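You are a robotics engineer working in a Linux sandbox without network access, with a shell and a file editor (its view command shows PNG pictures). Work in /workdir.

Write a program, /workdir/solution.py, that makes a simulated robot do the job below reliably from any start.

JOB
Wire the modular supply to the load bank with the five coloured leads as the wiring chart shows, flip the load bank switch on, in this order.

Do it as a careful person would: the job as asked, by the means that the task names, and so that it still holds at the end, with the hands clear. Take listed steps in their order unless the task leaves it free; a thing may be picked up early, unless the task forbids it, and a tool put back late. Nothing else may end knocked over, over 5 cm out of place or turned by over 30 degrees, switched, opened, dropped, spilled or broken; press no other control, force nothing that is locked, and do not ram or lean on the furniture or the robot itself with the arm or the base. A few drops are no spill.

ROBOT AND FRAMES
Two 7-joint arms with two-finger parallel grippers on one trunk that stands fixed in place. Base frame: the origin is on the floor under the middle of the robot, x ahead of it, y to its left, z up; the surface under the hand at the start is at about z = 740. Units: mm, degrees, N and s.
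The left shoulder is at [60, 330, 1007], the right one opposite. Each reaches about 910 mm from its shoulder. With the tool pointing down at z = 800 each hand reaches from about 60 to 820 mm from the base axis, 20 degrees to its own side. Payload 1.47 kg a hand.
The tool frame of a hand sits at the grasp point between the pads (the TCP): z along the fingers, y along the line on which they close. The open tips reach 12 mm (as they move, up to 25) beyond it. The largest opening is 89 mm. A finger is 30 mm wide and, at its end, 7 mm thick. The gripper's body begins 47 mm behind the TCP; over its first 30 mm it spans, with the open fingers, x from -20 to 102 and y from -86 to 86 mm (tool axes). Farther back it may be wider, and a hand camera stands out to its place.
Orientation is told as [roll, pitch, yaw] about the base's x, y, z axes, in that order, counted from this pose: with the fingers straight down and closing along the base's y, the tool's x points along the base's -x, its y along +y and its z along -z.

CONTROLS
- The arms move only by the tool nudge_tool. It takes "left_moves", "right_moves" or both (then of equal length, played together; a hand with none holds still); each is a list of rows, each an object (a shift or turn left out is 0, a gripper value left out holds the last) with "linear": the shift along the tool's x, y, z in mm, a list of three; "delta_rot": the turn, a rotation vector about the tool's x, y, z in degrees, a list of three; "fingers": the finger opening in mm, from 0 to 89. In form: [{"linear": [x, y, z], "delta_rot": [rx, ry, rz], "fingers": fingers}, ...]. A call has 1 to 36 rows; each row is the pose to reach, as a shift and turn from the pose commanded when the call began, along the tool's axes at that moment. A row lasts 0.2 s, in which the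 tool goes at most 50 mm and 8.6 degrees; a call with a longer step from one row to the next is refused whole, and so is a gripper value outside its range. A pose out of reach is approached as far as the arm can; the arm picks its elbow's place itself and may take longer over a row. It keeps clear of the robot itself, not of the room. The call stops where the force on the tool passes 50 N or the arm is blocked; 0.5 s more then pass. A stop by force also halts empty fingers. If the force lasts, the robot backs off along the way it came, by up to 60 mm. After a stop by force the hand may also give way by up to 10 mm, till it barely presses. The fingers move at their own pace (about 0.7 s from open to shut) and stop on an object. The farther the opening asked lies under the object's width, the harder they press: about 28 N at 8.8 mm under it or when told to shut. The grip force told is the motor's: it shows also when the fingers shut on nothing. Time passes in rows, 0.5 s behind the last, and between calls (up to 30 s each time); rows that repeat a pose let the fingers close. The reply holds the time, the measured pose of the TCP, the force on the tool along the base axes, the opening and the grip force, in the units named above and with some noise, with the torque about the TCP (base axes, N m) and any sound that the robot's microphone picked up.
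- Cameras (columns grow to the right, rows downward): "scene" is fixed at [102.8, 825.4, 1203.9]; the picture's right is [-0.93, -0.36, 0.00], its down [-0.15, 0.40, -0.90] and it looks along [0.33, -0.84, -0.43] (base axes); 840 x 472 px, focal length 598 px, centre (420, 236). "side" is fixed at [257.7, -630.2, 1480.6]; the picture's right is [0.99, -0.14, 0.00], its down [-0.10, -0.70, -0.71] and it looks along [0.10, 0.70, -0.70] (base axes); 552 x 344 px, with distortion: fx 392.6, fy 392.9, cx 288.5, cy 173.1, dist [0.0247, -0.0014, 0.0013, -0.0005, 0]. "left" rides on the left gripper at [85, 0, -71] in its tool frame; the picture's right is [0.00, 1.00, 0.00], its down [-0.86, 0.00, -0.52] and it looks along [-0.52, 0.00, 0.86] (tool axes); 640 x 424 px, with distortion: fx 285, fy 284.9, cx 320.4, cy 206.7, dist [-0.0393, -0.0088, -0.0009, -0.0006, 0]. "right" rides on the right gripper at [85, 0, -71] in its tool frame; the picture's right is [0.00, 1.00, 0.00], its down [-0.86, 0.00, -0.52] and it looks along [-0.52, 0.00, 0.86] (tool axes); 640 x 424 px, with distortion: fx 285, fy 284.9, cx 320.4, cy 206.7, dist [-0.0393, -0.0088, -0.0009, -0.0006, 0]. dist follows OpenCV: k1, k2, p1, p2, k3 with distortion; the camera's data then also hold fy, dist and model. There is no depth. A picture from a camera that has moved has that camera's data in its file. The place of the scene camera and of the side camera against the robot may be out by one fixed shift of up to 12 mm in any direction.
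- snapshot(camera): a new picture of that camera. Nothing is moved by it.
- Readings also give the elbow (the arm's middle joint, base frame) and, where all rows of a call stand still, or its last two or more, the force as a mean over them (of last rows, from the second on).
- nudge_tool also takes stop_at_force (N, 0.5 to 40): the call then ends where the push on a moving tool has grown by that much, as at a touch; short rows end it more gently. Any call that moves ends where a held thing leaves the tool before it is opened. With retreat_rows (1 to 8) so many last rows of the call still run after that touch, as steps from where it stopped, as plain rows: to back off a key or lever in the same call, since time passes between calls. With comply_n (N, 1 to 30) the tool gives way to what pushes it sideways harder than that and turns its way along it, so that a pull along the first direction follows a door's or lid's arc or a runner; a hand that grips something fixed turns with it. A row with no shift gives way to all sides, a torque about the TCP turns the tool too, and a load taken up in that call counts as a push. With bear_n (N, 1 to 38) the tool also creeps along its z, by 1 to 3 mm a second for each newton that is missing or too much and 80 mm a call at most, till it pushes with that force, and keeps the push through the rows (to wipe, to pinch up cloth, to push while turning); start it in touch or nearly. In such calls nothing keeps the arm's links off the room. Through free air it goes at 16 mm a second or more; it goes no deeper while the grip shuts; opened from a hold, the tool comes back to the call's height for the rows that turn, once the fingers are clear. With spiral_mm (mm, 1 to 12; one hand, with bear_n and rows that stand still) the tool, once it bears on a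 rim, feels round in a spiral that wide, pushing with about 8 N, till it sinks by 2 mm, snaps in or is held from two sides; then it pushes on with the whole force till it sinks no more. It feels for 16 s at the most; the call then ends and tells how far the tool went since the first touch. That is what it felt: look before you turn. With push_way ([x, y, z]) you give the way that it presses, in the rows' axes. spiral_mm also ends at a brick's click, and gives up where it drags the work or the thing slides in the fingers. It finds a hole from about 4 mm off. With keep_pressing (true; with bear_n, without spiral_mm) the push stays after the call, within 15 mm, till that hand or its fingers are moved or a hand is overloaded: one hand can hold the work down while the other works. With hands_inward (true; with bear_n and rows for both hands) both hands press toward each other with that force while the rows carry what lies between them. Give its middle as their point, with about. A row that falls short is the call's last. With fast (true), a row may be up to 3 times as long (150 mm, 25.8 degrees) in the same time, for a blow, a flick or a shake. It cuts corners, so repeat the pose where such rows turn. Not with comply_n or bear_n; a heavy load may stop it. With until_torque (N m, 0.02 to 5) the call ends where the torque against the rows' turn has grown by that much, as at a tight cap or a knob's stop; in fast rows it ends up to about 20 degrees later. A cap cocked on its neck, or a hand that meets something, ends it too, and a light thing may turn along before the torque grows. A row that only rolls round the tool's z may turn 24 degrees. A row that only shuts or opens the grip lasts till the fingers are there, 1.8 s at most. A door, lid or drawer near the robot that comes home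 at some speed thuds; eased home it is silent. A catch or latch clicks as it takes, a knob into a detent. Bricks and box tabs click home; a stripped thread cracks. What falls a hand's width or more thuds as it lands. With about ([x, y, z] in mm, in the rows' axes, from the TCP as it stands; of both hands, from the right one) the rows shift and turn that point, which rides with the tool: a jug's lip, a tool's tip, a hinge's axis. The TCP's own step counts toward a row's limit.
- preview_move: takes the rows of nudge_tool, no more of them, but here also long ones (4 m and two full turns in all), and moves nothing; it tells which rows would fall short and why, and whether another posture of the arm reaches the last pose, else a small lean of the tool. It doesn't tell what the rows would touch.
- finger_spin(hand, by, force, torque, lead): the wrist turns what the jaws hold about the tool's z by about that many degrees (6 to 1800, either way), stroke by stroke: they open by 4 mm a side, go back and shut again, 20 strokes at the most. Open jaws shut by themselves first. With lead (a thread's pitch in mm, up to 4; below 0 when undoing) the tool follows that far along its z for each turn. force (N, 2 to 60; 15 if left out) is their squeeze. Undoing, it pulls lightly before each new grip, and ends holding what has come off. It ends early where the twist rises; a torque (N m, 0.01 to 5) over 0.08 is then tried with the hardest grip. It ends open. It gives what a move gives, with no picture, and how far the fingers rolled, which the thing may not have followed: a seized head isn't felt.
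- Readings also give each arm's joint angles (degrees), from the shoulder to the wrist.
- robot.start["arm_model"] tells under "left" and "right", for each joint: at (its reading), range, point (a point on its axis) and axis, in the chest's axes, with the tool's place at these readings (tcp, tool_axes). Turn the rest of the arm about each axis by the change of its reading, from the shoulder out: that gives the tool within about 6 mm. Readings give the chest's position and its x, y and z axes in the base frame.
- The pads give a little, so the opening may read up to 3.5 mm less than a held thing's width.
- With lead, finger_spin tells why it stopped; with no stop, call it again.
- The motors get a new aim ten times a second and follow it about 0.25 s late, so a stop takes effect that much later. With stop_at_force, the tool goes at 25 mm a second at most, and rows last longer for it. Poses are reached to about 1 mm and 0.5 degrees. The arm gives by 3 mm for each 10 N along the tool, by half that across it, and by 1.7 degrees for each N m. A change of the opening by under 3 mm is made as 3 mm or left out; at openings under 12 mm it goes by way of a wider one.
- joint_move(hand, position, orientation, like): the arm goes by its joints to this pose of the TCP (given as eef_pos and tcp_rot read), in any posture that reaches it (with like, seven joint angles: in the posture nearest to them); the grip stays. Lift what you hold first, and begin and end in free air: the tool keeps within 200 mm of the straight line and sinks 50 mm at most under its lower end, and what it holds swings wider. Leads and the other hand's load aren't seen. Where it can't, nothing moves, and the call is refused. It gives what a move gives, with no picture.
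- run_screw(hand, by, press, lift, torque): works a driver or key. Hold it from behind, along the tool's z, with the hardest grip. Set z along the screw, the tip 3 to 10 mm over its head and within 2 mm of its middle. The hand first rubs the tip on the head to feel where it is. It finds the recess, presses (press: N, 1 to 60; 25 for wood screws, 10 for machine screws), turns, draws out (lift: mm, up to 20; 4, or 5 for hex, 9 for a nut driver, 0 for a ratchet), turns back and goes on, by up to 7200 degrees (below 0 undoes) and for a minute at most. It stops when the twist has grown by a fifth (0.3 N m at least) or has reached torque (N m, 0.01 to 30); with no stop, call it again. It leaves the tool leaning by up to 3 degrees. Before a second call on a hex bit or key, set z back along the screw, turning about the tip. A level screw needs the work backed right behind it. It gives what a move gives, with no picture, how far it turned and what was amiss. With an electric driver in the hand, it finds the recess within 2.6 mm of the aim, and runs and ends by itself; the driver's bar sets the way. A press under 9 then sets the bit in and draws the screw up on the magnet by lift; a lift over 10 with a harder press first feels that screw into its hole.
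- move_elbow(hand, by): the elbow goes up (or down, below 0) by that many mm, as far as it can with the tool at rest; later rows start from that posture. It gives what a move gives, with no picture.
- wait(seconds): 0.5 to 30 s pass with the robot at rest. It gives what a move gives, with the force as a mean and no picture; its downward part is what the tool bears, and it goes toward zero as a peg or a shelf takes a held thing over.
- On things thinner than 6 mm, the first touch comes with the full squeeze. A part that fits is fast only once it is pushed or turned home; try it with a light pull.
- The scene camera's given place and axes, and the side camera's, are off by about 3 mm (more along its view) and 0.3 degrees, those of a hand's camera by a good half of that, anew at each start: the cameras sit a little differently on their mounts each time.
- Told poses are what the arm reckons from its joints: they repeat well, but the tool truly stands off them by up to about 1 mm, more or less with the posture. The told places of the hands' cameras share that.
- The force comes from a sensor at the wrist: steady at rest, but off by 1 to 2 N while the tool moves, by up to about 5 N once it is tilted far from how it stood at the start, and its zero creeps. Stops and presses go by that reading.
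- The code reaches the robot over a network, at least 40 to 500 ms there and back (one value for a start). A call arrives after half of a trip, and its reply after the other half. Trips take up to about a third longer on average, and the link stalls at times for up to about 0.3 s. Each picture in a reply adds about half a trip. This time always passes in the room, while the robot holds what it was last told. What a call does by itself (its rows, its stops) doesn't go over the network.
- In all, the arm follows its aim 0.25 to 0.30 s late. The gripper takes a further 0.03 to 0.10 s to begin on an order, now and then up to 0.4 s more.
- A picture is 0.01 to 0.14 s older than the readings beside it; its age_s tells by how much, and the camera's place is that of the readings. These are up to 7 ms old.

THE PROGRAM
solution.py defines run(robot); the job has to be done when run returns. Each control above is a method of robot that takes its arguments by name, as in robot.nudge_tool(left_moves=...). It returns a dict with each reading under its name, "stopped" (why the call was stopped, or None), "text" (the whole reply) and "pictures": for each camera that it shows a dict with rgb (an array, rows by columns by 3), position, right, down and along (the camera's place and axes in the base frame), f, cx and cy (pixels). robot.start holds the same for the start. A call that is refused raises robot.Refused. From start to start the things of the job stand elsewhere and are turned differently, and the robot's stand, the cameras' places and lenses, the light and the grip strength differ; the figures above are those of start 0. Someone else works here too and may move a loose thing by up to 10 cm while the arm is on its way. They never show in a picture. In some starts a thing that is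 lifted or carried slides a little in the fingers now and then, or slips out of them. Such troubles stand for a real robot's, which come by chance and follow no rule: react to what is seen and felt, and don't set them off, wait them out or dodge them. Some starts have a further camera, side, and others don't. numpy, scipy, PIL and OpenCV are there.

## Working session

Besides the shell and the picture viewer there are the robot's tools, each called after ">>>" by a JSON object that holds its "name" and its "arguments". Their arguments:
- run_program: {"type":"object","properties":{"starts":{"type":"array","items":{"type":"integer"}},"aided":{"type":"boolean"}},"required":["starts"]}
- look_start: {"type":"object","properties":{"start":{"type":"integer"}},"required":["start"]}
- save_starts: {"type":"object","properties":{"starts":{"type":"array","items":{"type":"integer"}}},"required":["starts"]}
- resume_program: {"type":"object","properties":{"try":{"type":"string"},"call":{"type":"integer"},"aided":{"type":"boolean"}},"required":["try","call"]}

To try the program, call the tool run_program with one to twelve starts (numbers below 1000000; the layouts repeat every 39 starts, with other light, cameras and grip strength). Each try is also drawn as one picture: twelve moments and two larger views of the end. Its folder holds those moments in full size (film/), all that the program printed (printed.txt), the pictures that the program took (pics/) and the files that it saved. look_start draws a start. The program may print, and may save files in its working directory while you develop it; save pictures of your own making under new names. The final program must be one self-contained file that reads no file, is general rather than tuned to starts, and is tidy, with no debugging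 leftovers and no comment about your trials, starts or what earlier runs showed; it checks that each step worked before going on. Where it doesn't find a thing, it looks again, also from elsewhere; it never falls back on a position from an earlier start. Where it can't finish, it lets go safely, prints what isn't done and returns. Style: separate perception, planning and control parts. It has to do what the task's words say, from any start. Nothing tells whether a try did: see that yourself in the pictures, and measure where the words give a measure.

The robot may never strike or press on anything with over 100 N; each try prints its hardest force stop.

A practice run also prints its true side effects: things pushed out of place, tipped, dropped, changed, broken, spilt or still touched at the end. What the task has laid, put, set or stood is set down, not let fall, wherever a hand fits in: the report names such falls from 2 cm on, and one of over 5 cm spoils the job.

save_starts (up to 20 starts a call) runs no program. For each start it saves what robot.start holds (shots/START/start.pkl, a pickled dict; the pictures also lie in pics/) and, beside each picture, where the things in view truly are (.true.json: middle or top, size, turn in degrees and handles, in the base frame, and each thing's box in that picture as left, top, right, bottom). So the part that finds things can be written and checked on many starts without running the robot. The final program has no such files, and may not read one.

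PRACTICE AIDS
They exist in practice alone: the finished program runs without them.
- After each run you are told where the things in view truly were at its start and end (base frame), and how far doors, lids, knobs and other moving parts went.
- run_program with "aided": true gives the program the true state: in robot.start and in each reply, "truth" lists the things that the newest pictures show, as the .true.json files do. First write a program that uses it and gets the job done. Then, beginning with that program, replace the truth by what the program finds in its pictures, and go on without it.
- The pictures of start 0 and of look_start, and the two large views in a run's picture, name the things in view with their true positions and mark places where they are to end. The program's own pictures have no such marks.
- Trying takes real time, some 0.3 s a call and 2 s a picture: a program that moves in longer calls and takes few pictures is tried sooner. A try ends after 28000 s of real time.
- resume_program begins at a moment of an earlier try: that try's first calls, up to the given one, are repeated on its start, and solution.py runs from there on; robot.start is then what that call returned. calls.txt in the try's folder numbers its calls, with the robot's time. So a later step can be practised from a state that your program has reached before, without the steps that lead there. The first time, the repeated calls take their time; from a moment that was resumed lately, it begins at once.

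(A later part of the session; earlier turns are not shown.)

```bash
cd /workdir && cat src/d_control.py
```

```text
# ======================================================================================
# Control
# ======================================================================================

ROW_SHIFT, ROW_TURN, MAX_ROWS = 45.0, 7.5, 36
LOWEST_ELBOW = 1100.0
TOUCH_FORCE, SNAG_FORCE, PUSH_FORCE = 4.0, 10.0, 41.0


class Rig:
    """The two arms and their cameras, in the bench frame."""

    def __init__(self, robot):
        self.robot, self.reply, self.sounds = robot, robot.start, ""
        self.origin, self.yaw = np.zeros(3), 0.0
        self.camera_offsets = {hand: np.zeros(3) for hand in HANDS}
        self.table_chroma = dict.fromkeys(HANDS)
        self.postures = {}
        self.aims = {hand: np.zeros(6) for hand in HANDS}
        self._aim_where_it_is(HANDS)

    def set_frame(self, origin, yaw):
        """Go on in the frame that has this origin and yaw in the present one."""
        for hand, aim in self.aims.items():
            self.aims[hand] = pose((aim[:3] - origin) @ turn(yaw), aim[5] - yaw, aim[4], aim[3])
        self.origin, self.yaw = self.origin + turn(self.yaw) @ origin, self.yaw + yaw

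    def tool(self, hand):
        lean, pitch, yaw = self.reply[f"{hand}_tcp_rot"]
        position = (self.reply[f"{hand}_eef_pos"] - self.origin) @ turn(self.yaw)
        return pose(position, wrapped(yaw - self.yaw, self.aims[hand][5]), pitch, lean)

    def shoulders(self):
        start = self.robot.start
        points = np.array([start["arm_model"][hand]["point"][0] for hand in HANDS])
        return (start["chest position"] + points @ start["chest axes"] - self.origin) @ turn(self.yaw)

    def force(self, hand):
        return np.array(self.reply[f"{hand}_contact_force"]) @ turn(self.yaw)

    def width(self, hand):
        return self.reply[f"{hand}_width"]

    def listen(self):
        self.sounds = ""

    def latched(self):
        """Whether a plug was heard to snap in, and not to pop out again, since listen."""
        return self.sounds.rfind("snap") > self.sounds.rfind("pop")

    def look(self, hand):
        shot, tool = self.robot.snapshot(camera=hand)["pictures"][hand], self.tool(hand)
        position = (shot["position"] - self.origin) @ turn(self.yaw) + tool_axes(tool) @ self.camera_offsets[hand]
        axes = np.array([shot["right"], shot["down"], shot["along"]]) @ turn(self.yaw)
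        return Picture(shot, position, axes, tool, self.width(hand), self.table_chroma[hand])

    def move(self, paths, fingers=None, guard=None, hold=0):
        """Lead the hands through their lists of poses together; False if they were stopped.

        fingers maps hands to openings, and guard is the rise in force that ends the move.
        """
        hands, fingers = list(paths), fingers or {}
        rows = self._rows(paths)
        rows += [rows[-1]] * hold
        while rows:
            turned = [abs(row[:, 3:] - [self.aims[hand][3:] for hand in hands]).max() for row in rows]
            count = min([MAX_ROWS, len(rows)] + [k for k, angle in enumerate(turned) if angle > 140])
            part, rows = rows[:count], rows[count:]
            arguments = {f"{hand}_moves": [self._step(hand, row[k], fingers.get(hand)) for row in part]
                         for k, hand in enumerate(hands)}
            self.reply = self.robot.nudge_tool(**arguments, **({"stop_at_force": guard} if guard else {}))
            self.sounds += " ".join(line for line in self.reply["text"].splitlines() if line.startswith("heard"))
            if not self.reply["stopped"]:
                self.aims.update(zip(hands, part[-1]))
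                continue
            self._aim_where_it_is(hands)
            if "left the tool" not in self.reply["stopped"]:
                return False
            # One hand has lost what it held; the move goes on, and the caller sees the empty grip.
            here = np.array([self.aims[hand] for hand in hands])
            rest = part[np.argmin([abs(row - here).sum() for row in part]):] + rows
            rows = self._rows({hand: [row[k] for row in rest] for k, hand in enumerate(hands)})
        return True

    def go(self, hand, *path, fingers=None, **options):
        return self.move({hand: path}, {hand: fingers}, **options)

    def shift(self, hand, shift, **options):
        return self.go(hand, moved(self.aims[hand], shift), **options)

    def travel(self, paths, fingers=None):
        """A move through free air; True if the hands arrived."""
        self.move(paths, fingers, hold=1)
        astray = [hand for hand in paths if np.linalg.norm((self.tool(hand) - self.aims[hand])[:3]) > 2.5]
        self._aim_where_it_is(astray)
        return all(np.linalg.norm((self.tool(hand) - path[-1])[:3]) < 6 for hand, path in paths.items())

    def grip(self, hand, opening):
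        self.go(hand, self.aims[hand], fingers=opening, hold=2)
        return self.width(hand)

    def reaches(self, hand, *path):
        reply = self.robot.preview_move(**{f"{hand}_moves": [self._step(hand, tool, None) for tool in path]})
        return "every row is in reach" in reply["text"]

    def trim(self, hand, target):
        """Take out what the arm is off that pose by its own reading."""
        error = (target - self.tool(hand))[:3]
        if 0.5 < np.linalg.norm(error) < 4:
            self.shift(hand, error, hold=1)

    def lift_elbow(self, hand):
        """Raise an elbow that has sunk toward the height of the furniture behind the robot."""
        if self.reply[f"{hand}_elbow"][2] < LOWEST_ELBOW:
            with contextlib.suppress(self.robot.Refused):
                self.reply = self.robot.move_elbow(hand=hand, by=LOWEST_ELBOW + 60 - self.reply[f"{hand}_elbow"][2])
                self._aim_where_it_is([hand])

    def keep_posture(self, hand):
        """In free air, undo the elbow's drift since the first call of this at the same pose."""
        angles = np.array(self.reply[f"{hand}_joint angles"])
        usual = self.postures.setdefault(hand, angles)
        if abs(angles - usual).max() > 15:
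            with contextlib.suppress(self.robot.Refused):
                self.reply = self.robot.joint_move(hand=hand, position=self.reply[f"{hand}_eef_pos"],
                                                   orientation=self.reply[f"{hand}_tcp_rot"], like=usual.tolist())
                self._aim_where_it_is([hand])

    def _aim_where_it_is(self, hands):
        self.aims.update({hand: self.tool(hand) for hand in hands})

    def _rows(self, paths):
        rows, last = [], np.array([self.aims[hand] for hand in paths])
        for waypoint in np.stack(list(paths.values()), 1):
            change = waypoint - last
            count = max(1, np.linalg.norm(change[:, :3], axis=1).max() / ROW_SHIFT,
                        np.linalg.norm(change[:, 3:], axis=1).max() / ROW_TURN)
            rows += list(np.linspace(last, waypoint, int(np.ceil(count)) + 1)[1:])
            last = waypoint
        return rows

    def _step(self, hand, target, opening):
        axes = tool_axes(self.aims[hand])
        row = {"linear": ((target - self.aims[hand])[:3] @ axes).tolist(),
               "delta_rot": Rotation.from_matrix(axes.T @ tool_axes(target)).as_rotvec(degrees=True).tolist()}
        return row if opening is None else {**row, "fingers": float(opening)}


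def rise(rig, hand):
    """Draw the hand back along its fingers, then up to where it may travel."""
    tool = rig.aims[hand]
    if tool[2] < TRAVEL_HEIGHT - 5:
        backed = moved(tool, -30 * tool_axes(tool)[:, 2])
        rig.travel({hand: [backed, pose((*backed[:2], max(TRAVEL_HEIGHT, backed[2])), tool[5])]})


def close_on(rig, grasp):
    """From just above, go down and grip; returns the width held, or None if the way is blocked."""
    hand, target = grasp.hand, grasp.tool
    if grasp.kind == CORD:
        rig.go(hand, grasp.backed_off(-2.5), guard=TOUCH_FORCE)
        if rig.tool(hand)[2] > target[2] + 3:
            return None
        rig.shift(hand, (0, 0, 0.3))
    elif rig.go(hand, target, guard=TOUCH_FORCE, hold=1):
        rig.trim(hand, target)
    elif rig.tool(hand)[2] > target[2] + 4:
        return None
    return rig.grip(hand, 0)


def lower_to(rig, hand, target, lift=None):
    """Carry what is held to that pose and lower it till it rests; where it snags, lower it there."""
    here = rig.aims[hand]
    lift = max(22, lift or min(0.3 * np.linalg.norm((target - here)[:2]), 50))
    slope = (target - here)[:3] * np.clip((lift - 22) / 160, 0, 0.25)
    path = [moved(here, (0, 0, 22)), moved(here, slope + [0, 0, lift]),
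            moved(target, -slope + [0, 0, lift]), moved(target, (0, 0, 22))]
    if rig.go(hand, *path, guard=SNAG_FORCE):
        rig.go(hand, target, guard=TOUCH_FORCE)
    else:
        rig.shift(hand, (0, 0, target[2] - rig.aims[hand][2]), guard=TOUCH_FORCE)


def set_down(rig, hand, target, opening, lift=None):
    lower_to(rig, hand, target, lift)
    rig.grip(hand, opening)
    rise(rig, hand)


def roll_over(rig, hand, target):
    """Rest the held plug on its edge, and draw the loosened fingers off sideways to tip it flat."""
    lower_to(rig, hand, target)
    rig.shift(hand, (0, 0, 1.5), fingers=19, hold=3)
    rig.shift(hand, -32 * tool_axes(target)[:, 2] * [1, 1, 0], guard=SNAG_FORCE)
    rig.shift(hand, (0, 0, 8), fingers=PLUG_OPENING, hold=2)
    rise(rig, hand)


def push_home(rig, hand, entry):
    """From a first touch, push along x till the plug snaps in; returns how far it went in.

    The push goes in steps, between which the hand gives way across it and keeps its angles.
    """
    touched, limited = rig.tool(hand)[0], 0
    for _ in range(10):
        force, tool = rig.force(hand), rig.tool(hand)
        missed = -force[0] > 18 and tool[0] < touched + 1.1
        if rig.latched() or missed or limited == 3 or rig.width(hand) < 12:
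            break
        step = np.clip((PUSH_FORCE + force[0]) / 1.8, 0.5, 4.5)
        limited += step < 3
        change = [step, 0.15 * force[1], 0.25 * force[2] + 0.25 * step, *(entry - tool)[3:]]
        rig.go(hand, rig.aims[hand] + change, hold=1)
    # The push is taken off, so that the hand doesn't spring forward when it lets go.
    tool = rig.tool(hand)
    rig.go(hand, pose(tool[:3] + [2, 0, 0], pitch=entry[4]), hold=1)
    return tool[0] - touched


def flip_switch(rig, hand, knob):
    """Push the knob along its track with the shut fingers, till it clicks over or stops."""
    beside = pose(knob + [0, 27, 22])
    rig.travel({hand: [moved(beside, (0, 0, 45))]}, {hand: 0})
    rig.grip(hand, 0)
    rig.go(hand, beside, guard=TOUCH_FORCE)
    rig.listen()
    for _ in range(16):
        rig.shift(hand, (0, -4, 0), hold=1)
        push, at_end = rig.force(hand)[1], rig.tool(hand)[1] < KNOB_ON[1] + 23
        if push > PUSH_FORCE - 5 or (push > 3 and (at_end or "click" in rig.sounds)):
            break
    rig.go(hand, moved(rig.tool(hand), (0, 5, 0)))
    rig.shift(hand, (0, 0, 50))


def let_go(rig, hand):
    """Lower whatever the hand still holds till it rests, and open."""
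    if 2 < rig.width(hand) < PLUG_OPENING - 4 and rig.reply[f"{hand}_grip_force"] > 10:
        rig.shift(hand, (0, 0, TIP_REACH - rig.aims[hand][2]), guard=TOUCH_FORCE)
        rig.grip(hand, PLUG_OPENING)
    rise(rig, hand)
```

```bash
cd /workdir && cat src/e_job.py
```

```text
# ======================================================================================
# The job
# ======================================================================================

MAX_ROUNDS = 60
# What the opening reads on a plug that is held squarely by its narrow faces.
FLAT_WIDTHS = (15.6, 18.0)


class Unfinished(Exception):
    """The job can't go on."""


class Job:
    def __init__(self, robot):
        self.rig = Rig(robot)
        self.sockets, self.wiring = {}, {}
        self.seated = {colour: set() for colour in COLOURS}
        self.setbacks = dict.fromkeys(COLOURS, 0)
        self.rolls = {colour: [] for colour in COLOURS}
        self.failures, self.planner = [], None

    def socket(self, colour, hand):
        return self.sockets[hand][self.wiring[colour][hand]]

    def open_hands(self, colour):
        return [hand for hand in HANDS if hand not in self.seated[colour]]

    def wired(self):
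        return not any(self.open_hands(colour) for colour in COLOURS)

    def look_with_both(self, x, y, z, pitch):
        """A picture from either hand, with the hands open and mirroring each other."""
        rig, paths = self.rig, {hand: [pose((x, SIDE[hand] * y, z), pitch=pitch)] for hand in HANDS}
        for _ in range(3):
            if rig.travel(paths, dict.fromkeys(HANDS, OPEN)) or not rig.reply["stopped"]:
                return {hand: rig.look(hand) for hand in HANDS}
            for hand in HANDS:
                rig.lift_elbow(hand)
                rig.shift(hand, (0, 0, 30))
        raise Unfinished("an arm is blocked")

    @staticmethod
    def parked(hand):
        return pose((-110, SIDE[hand] * 330, 240))

    # ---- finding the bench

    def find_bench(self):
        rig, taken = self.rig, []
        for x, y, z, pitch in ((400, 220, 1030, 20), (400, 190, 1100, -5), (350, 260, 1120, -15), (450, 170, 1140, 5)):
            taken.append(self.look_with_both(x, y, z, pitch))
            if len(taken) == 1:
                rig.table_chroma = {hand: taken[0][hand].table_chroma for hand in HANDS}
            elif (frame := find_boxes(list(taken[-1].values()))) is not None:
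                break
        else:
            raise Unfinished("the supply and the load bank weren't found")
        rig.camera_offsets = {hand: camera_offset([pictures[hand] for pictures in taken]) for hand in HANDS}
        rig.set_frame(np.array([*frame[:2], TABLE_HEIGHT]), frame[2])

    def find_sockets(self):
        """Measure both rows of sockets, and lay the frame along them; returns pictures of the faces."""
        rig = self.rig
        for nearer in (0, 10, -15):
            level = self.look_with_both(-115 + nearer, 125, 105, -25)
            steep = self.look_with_both(-55 + nearer, 125, 120, -8)
            shifts = {hand: socket_shift([level[hand], steep[hand]], hand) for hand in HANDS}
            if any(shift is None for shift in shifts.values()):
                continue
            middles = {hand: SOCKETS[hand].mean(0) + shifts[hand] for hand in HANDS}
            origin = (shifts["left"] + shifts["right"]) / 2
            origin[2] *= abs(origin[2]) > 3
            yaw = heading_of(middles["left"] - middles["right"]) - 90
            yaw *= abs(yaw) > 0.6
            rig.set_frame(origin, yaw)
            self.sockets = {hand: SOCKETS[hand] - SOCKETS[hand].mean(0) + (middles[hand] - origin) @ turn(yaw)
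                            for hand in HANDS}
            return {hand: [read_label(level[hand], socket + shifts[hand], hand) for socket in SOCKETS[hand]]
                    for hand in HANDS}
        raise Unfinished("the sockets weren't found")

    def read_wiring(self, labels):
        for hand, x, z in (("left", -130, 360), ("right", -110, 340), ("left", -80, 330)):
            paths = {other: [self.parked(other)] for other in HANDS}
            paths[hand] = [pose((x, SIDE[hand] * 20, z), SIDE[hand] * 5, pitch=-35)]
            self.rig.travel(paths)
            self.wiring = read_chart(self.rig.look(hand), labels)
            if self.wiring:
                return
        raise Unfinished("the wiring chart couldn't be read")

    # ---- wiring

    def survey(self, attempt):
        """The table from above; later attempts look from somewhat other places."""
        aside = (0, 40, -30)[attempt % 3]
        near_edge = 370 - self.rig.origin[0]
        rows = [self.look_with_both(x, 200 + aside, 275, 12) for x in (-45, near_edge)]
        if not aside:
            for hand in HANDS:
                self.rig.keep_posture(hand)
        return TableMap([picture for row in rows for picture in row.values()])

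    def work_on_a_lead(self, table):
        """Choose a lead, and either plug it in or bring an end of it to a better place."""
        self.planner = Planner(table, self.rig.shoulders(), self.failures)
        leads, ends = {}, {}
        for colour in filter(self.open_hands, COLOURS):
            anchors = [self.socket(colour, hand) for hand in self.seated[colour]]
            if lead := table.lead(colour, anchors):
                leads[colour] = lead
                ends[colour] = loose_ends(colour, lead, self.open_hands(colour), anchors[0] if anchors else None)
        if not ends:
            return False
        loops = {colour: finished_loop([self.socket(colour, hand) for hand in HANDS]) for colour in ends}
        colour = self.planner.next_colour(ends, loops, table.lies_on(leads), self.setbacks)
        self.setbacks[colour] += 1

        grasps = self.choose_grasps(ends[colour])
        ready = [grasp for grasp in grasps if grasp.kind == READY]
        if ready and (len(ready) == len(grasps) or self.setbacks[colour] % 5 == 0):
            self.connect(ready)
        elif grasps:
            self.rearrange(min((grasp for grasp in grasps if grasp.kind != READY), key=self.planner.cost))
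        return bool(grasps)

    def choose_grasps(self, ends):
        """Look closely at the ends, and find the best grasp for each that has one."""
        rig, table = self.rig, self.planner.table
        if len(ends) == 2 and ends[0].place[1] - ends[1].place[1] < HANDS_APART:
            ends = [max(ends, key=lambda end: SIDE[end.hand] * end.place[1])]
        paths = {hand: [self.parked(hand)] for hand in HANDS}
        paths.update({end.hand: [self.planner.view_from_above(end)] for end in ends})
        rig.travel(paths, dict.fromkeys(HANDS, PLUG_OPENING))
        grasps = []
        for end in ends:
            end.picture = rig.look(end.hand)
            plug, close = plug_in_view(end.picture, end.colour, end.place)
            if end.plug and not plug and close.read(close.labels, end.place) == TABLE:
                return []
            end.plug = plug if plug and table.read(table.top, plug.centre) else None
            grasps.append(self.planner.best_grasp(end, close))
        return [grasp for grasp in grasps if grasp]

    def take(self, grasp):
        """Go over the grasp, correct it by a last look, and grip; returns the width held or None."""
        rig, hand = self.rig, grasp.hand
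        above = grasp.backed_off(55)
        path = [above]
        if np.linalg.norm((above - rig.aims[hand])[:2]) > 70 or abs(above[5] - rig.aims[hand][5]) > 20 or above[3]:
            path.insert(0, grasp.backed_off(110))
        width = None
        rig.lift_elbow(hand)
        if rig.travel({hand: path}, {hand: grasp.opening}) and self.planner.correct(grasp, rig.look(hand)):
            rig.go(hand, grasp.backed_off(40))
            width = close_on(rig, grasp)
        low, high = (2.0, 6.5) if grasp.kind == CORD else (12.5, 21.0)
        if width is not None and low < width < high:
            return width
        self.failures.append(grasp)
        rig.grip(hand, grasp.opening)
        rise(rig, hand)
        return None

    def rearrange(self, grasp):
        rig, hand = self.rig, grasp.hand
        other = other_hand(hand)
        rig.travel({other: [self.parked(other)]})
        shift = self.planner.tow_shift(grasp) if grasp.kind == CORD else None
        if grasp.kind == CORD and shift is None:
            self.failures.append(grasp)
        elif self.take(grasp) is None:
            return
        elif grasp.kind == CORD:
            set_down(rig, hand, moved(grasp.tool, shift + [0, 0, 1.5]), grasp.opening, min(0.5 * grasp.along, 60))
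        else:
            self.lay_down(grasp)

    def lay_down(self, grasp):
        """Lay the held plug flat on a clear place, rolling it over if it is held on its side."""
        rig, hand, end = self.rig, grasp.hand, grasp.end
        change = rig.aims[hand] - grasp.tool
        plug = Plug(end.place + change[:3], end.heading + change[5])
        if rig.width(hand) < FLAT_WIDTHS[0]:
            for tool in self.planner.rolling_poses(grasp, plug, self.rolls[end.colour])[:24:2]:
                if rig.reaches(hand, moved(tool, (0, 0, 50)), tool):
                    self.rolls[end.colour].append(tool[3])
                    roll_over(rig, hand, tool)
                    return
        set_down(rig, hand, self.planner.laying_pose(grasp, plug), PLUG_OPENING)

    def connect(self, grasps):
        """Take the plugs, carry them together before their sockets, and put them in."""
        rig, held = self.rig, []
        for grasp in grasps:
            width = self.take(grasp)
            deep = rig.tool(grasp.hand)[2] < grasp.tool[2] + 2
            if width is not None and FLAT_WIDTHS[0] < width < FLAT_WIDTHS[1] and deep:
                held.append(grasp)
                continue
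            for other in held:
                rig.grip(other.hand, PLUG_OPENING)
                rise(rig, other.hand)
            if width is not None:
                self.failures.append(grasp)
                self.lay_down(grasp)
            return
        colour = held[0].end.colour
        arrived = rig.move({grasp.hand: carry_path(rig.aims[grasp.hand], self.socket(colour, grasp.hand))
                            for grasp in held}, guard=SNAG_FORCE, hold=1)
        for grasp in held:
            if rig.width(grasp.hand) < 12:
                rise(rig, grasp.hand)
            elif arrived and self.insert(colour, grasp.hand):
                self.seated[colour].add(grasp.hand)
            elif rig.width(grasp.hand) < 12:
                rise(rig, grasp.hand)
            else:
                self.lay_down(grasp)
        self.check_seats()

    def insert(self, colour, hand):
        """Put the plug that hovers before its socket in; if that fails, it is still held."""
        rig, socket = self.rig, self.socket(colour, hand)
        hover, ahead = rig.aims[hand], GRIP_BACK
        for higher in (0, 1.2, 2.5, -2.5):
            picture = rig.look(hand)
            plug = plug_in_hand(picture, ahead)
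            entry = plug and entry_pose(plug, picture.tool, socket + [0, 0, higher])
            if entry is None or rig.width(hand) < 12:
                break
            before = moved(entry, (-9, 0, 0))
            if not rig.go(hand, before, guard=SNAG_FORCE, hold=1):
                break
            rig.trim(hand, before)
            rig.listen()
            rig.shift(hand, (22, 0, 0), guard=TOUCH_FORCE)
            entered = push_home(rig, hand, entry) > 3
            if entered and not rig.latched():
                push_home(rig, hand, entry)
            if rig.latched():
                rig.grip(hand, 22)
                rise(rig, hand)
                return True
            # A nose that has met the box's face tells how far the plug stands out of the fingers.
            ahead -= rig.tool(hand)[0] - entry[0]
            rig.shift(hand, (-16, 0, 0), hold=1)
            if entered or abs(ahead - GRIP_BACK) > 5:
                break
        rig.go(hand, hover)
        return False

    def check_seats(self):
        """Look at all plugs put in so far; press home those that stand out, and strike off lost ones."""
        for presses_left in (2, 1, 0):
            pictures, proud = self.look_with_both(-25, 125, TRAVEL_HEIGHT, 0), []
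            for colour in COLOURS:
                for hand in list(self.seated[colour]):
                    gap = seat_gap(pictures[hand], colour, self.socket(colour, hand))
                    if gap is None:
                        self.seated[colour].discard(hand)
                    elif gap > 3:
                        proud.append((colour, hand, gap))
            if not proud or not presses_left:
                return
            for plug in proud:
                self.press_home(*plug)

    def press_home(self, colour, hand, gap):
        rig = self.rig
        grip = body_grip(Plug(self.socket(colour, hand) - [BODY_HALF[0] + gap, 0, 0], 0), 0)
        rig.travel({hand: [moved(grip, (0, 0, 30))]}, {hand: 22})
        if rig.go(hand, grip, guard=TOUCH_FORCE, hold=1) and rig.grip(hand, 0) > 12:
            rig.listen()
            push_home(rig, hand, grip)
        rig.grip(hand, 22)
        rise(rig, hand)

    def wire(self):
        idle = 0
        for _ in range(MAX_ROUNDS):
            idle = 0 if self.work_on_a_lead(self.survey(idle)) else idle + 1
            if self.wired():
                return
            if idle > 6:
                break
        raise Unfinished("not all leads could be plugged in")

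    # ---- switching on

    def switch_on(self):
        for nearer in (0, 0, 20, -20, 0):
            knob = knob_place(self.look_with_both(10 + nearer, 125, 190, 0)["right"])
            if knob is not None and knob[1] < KNOB_ON[1] + 5:
                return
            if knob is not None:
                self.rig.travel({"left": [self.parked("left")]})
                flip_switch(self.rig, "right", knob)
        raise Unfinished("the load bank's switch wasn't seen to be on")

    def clear_hands(self):
        if self.sockets:
            for hand in HANDS:
                let_go(self.rig, hand)
            self.rig.travel({hand: [self.parked(hand)] for hand in HANDS}, dict.fromkeys(HANDS, OPEN))


def run(robot):
    job = Job(robot)
    try:
        job.find_bench()
        job.read_wiring(job.find_sockets())
        job.wire()
        job.switch_on()
    except (Unfinished, robot.Refused) as trouble:
        unwired = [colour for colour in COLOURS if job.open_hands(colour)]
        print(f"Not done: {trouble}. Leads not wired: {', '.join(unwired) or 'none'}. The switch isn't seen to be on.")
    job.clear_hands()
```

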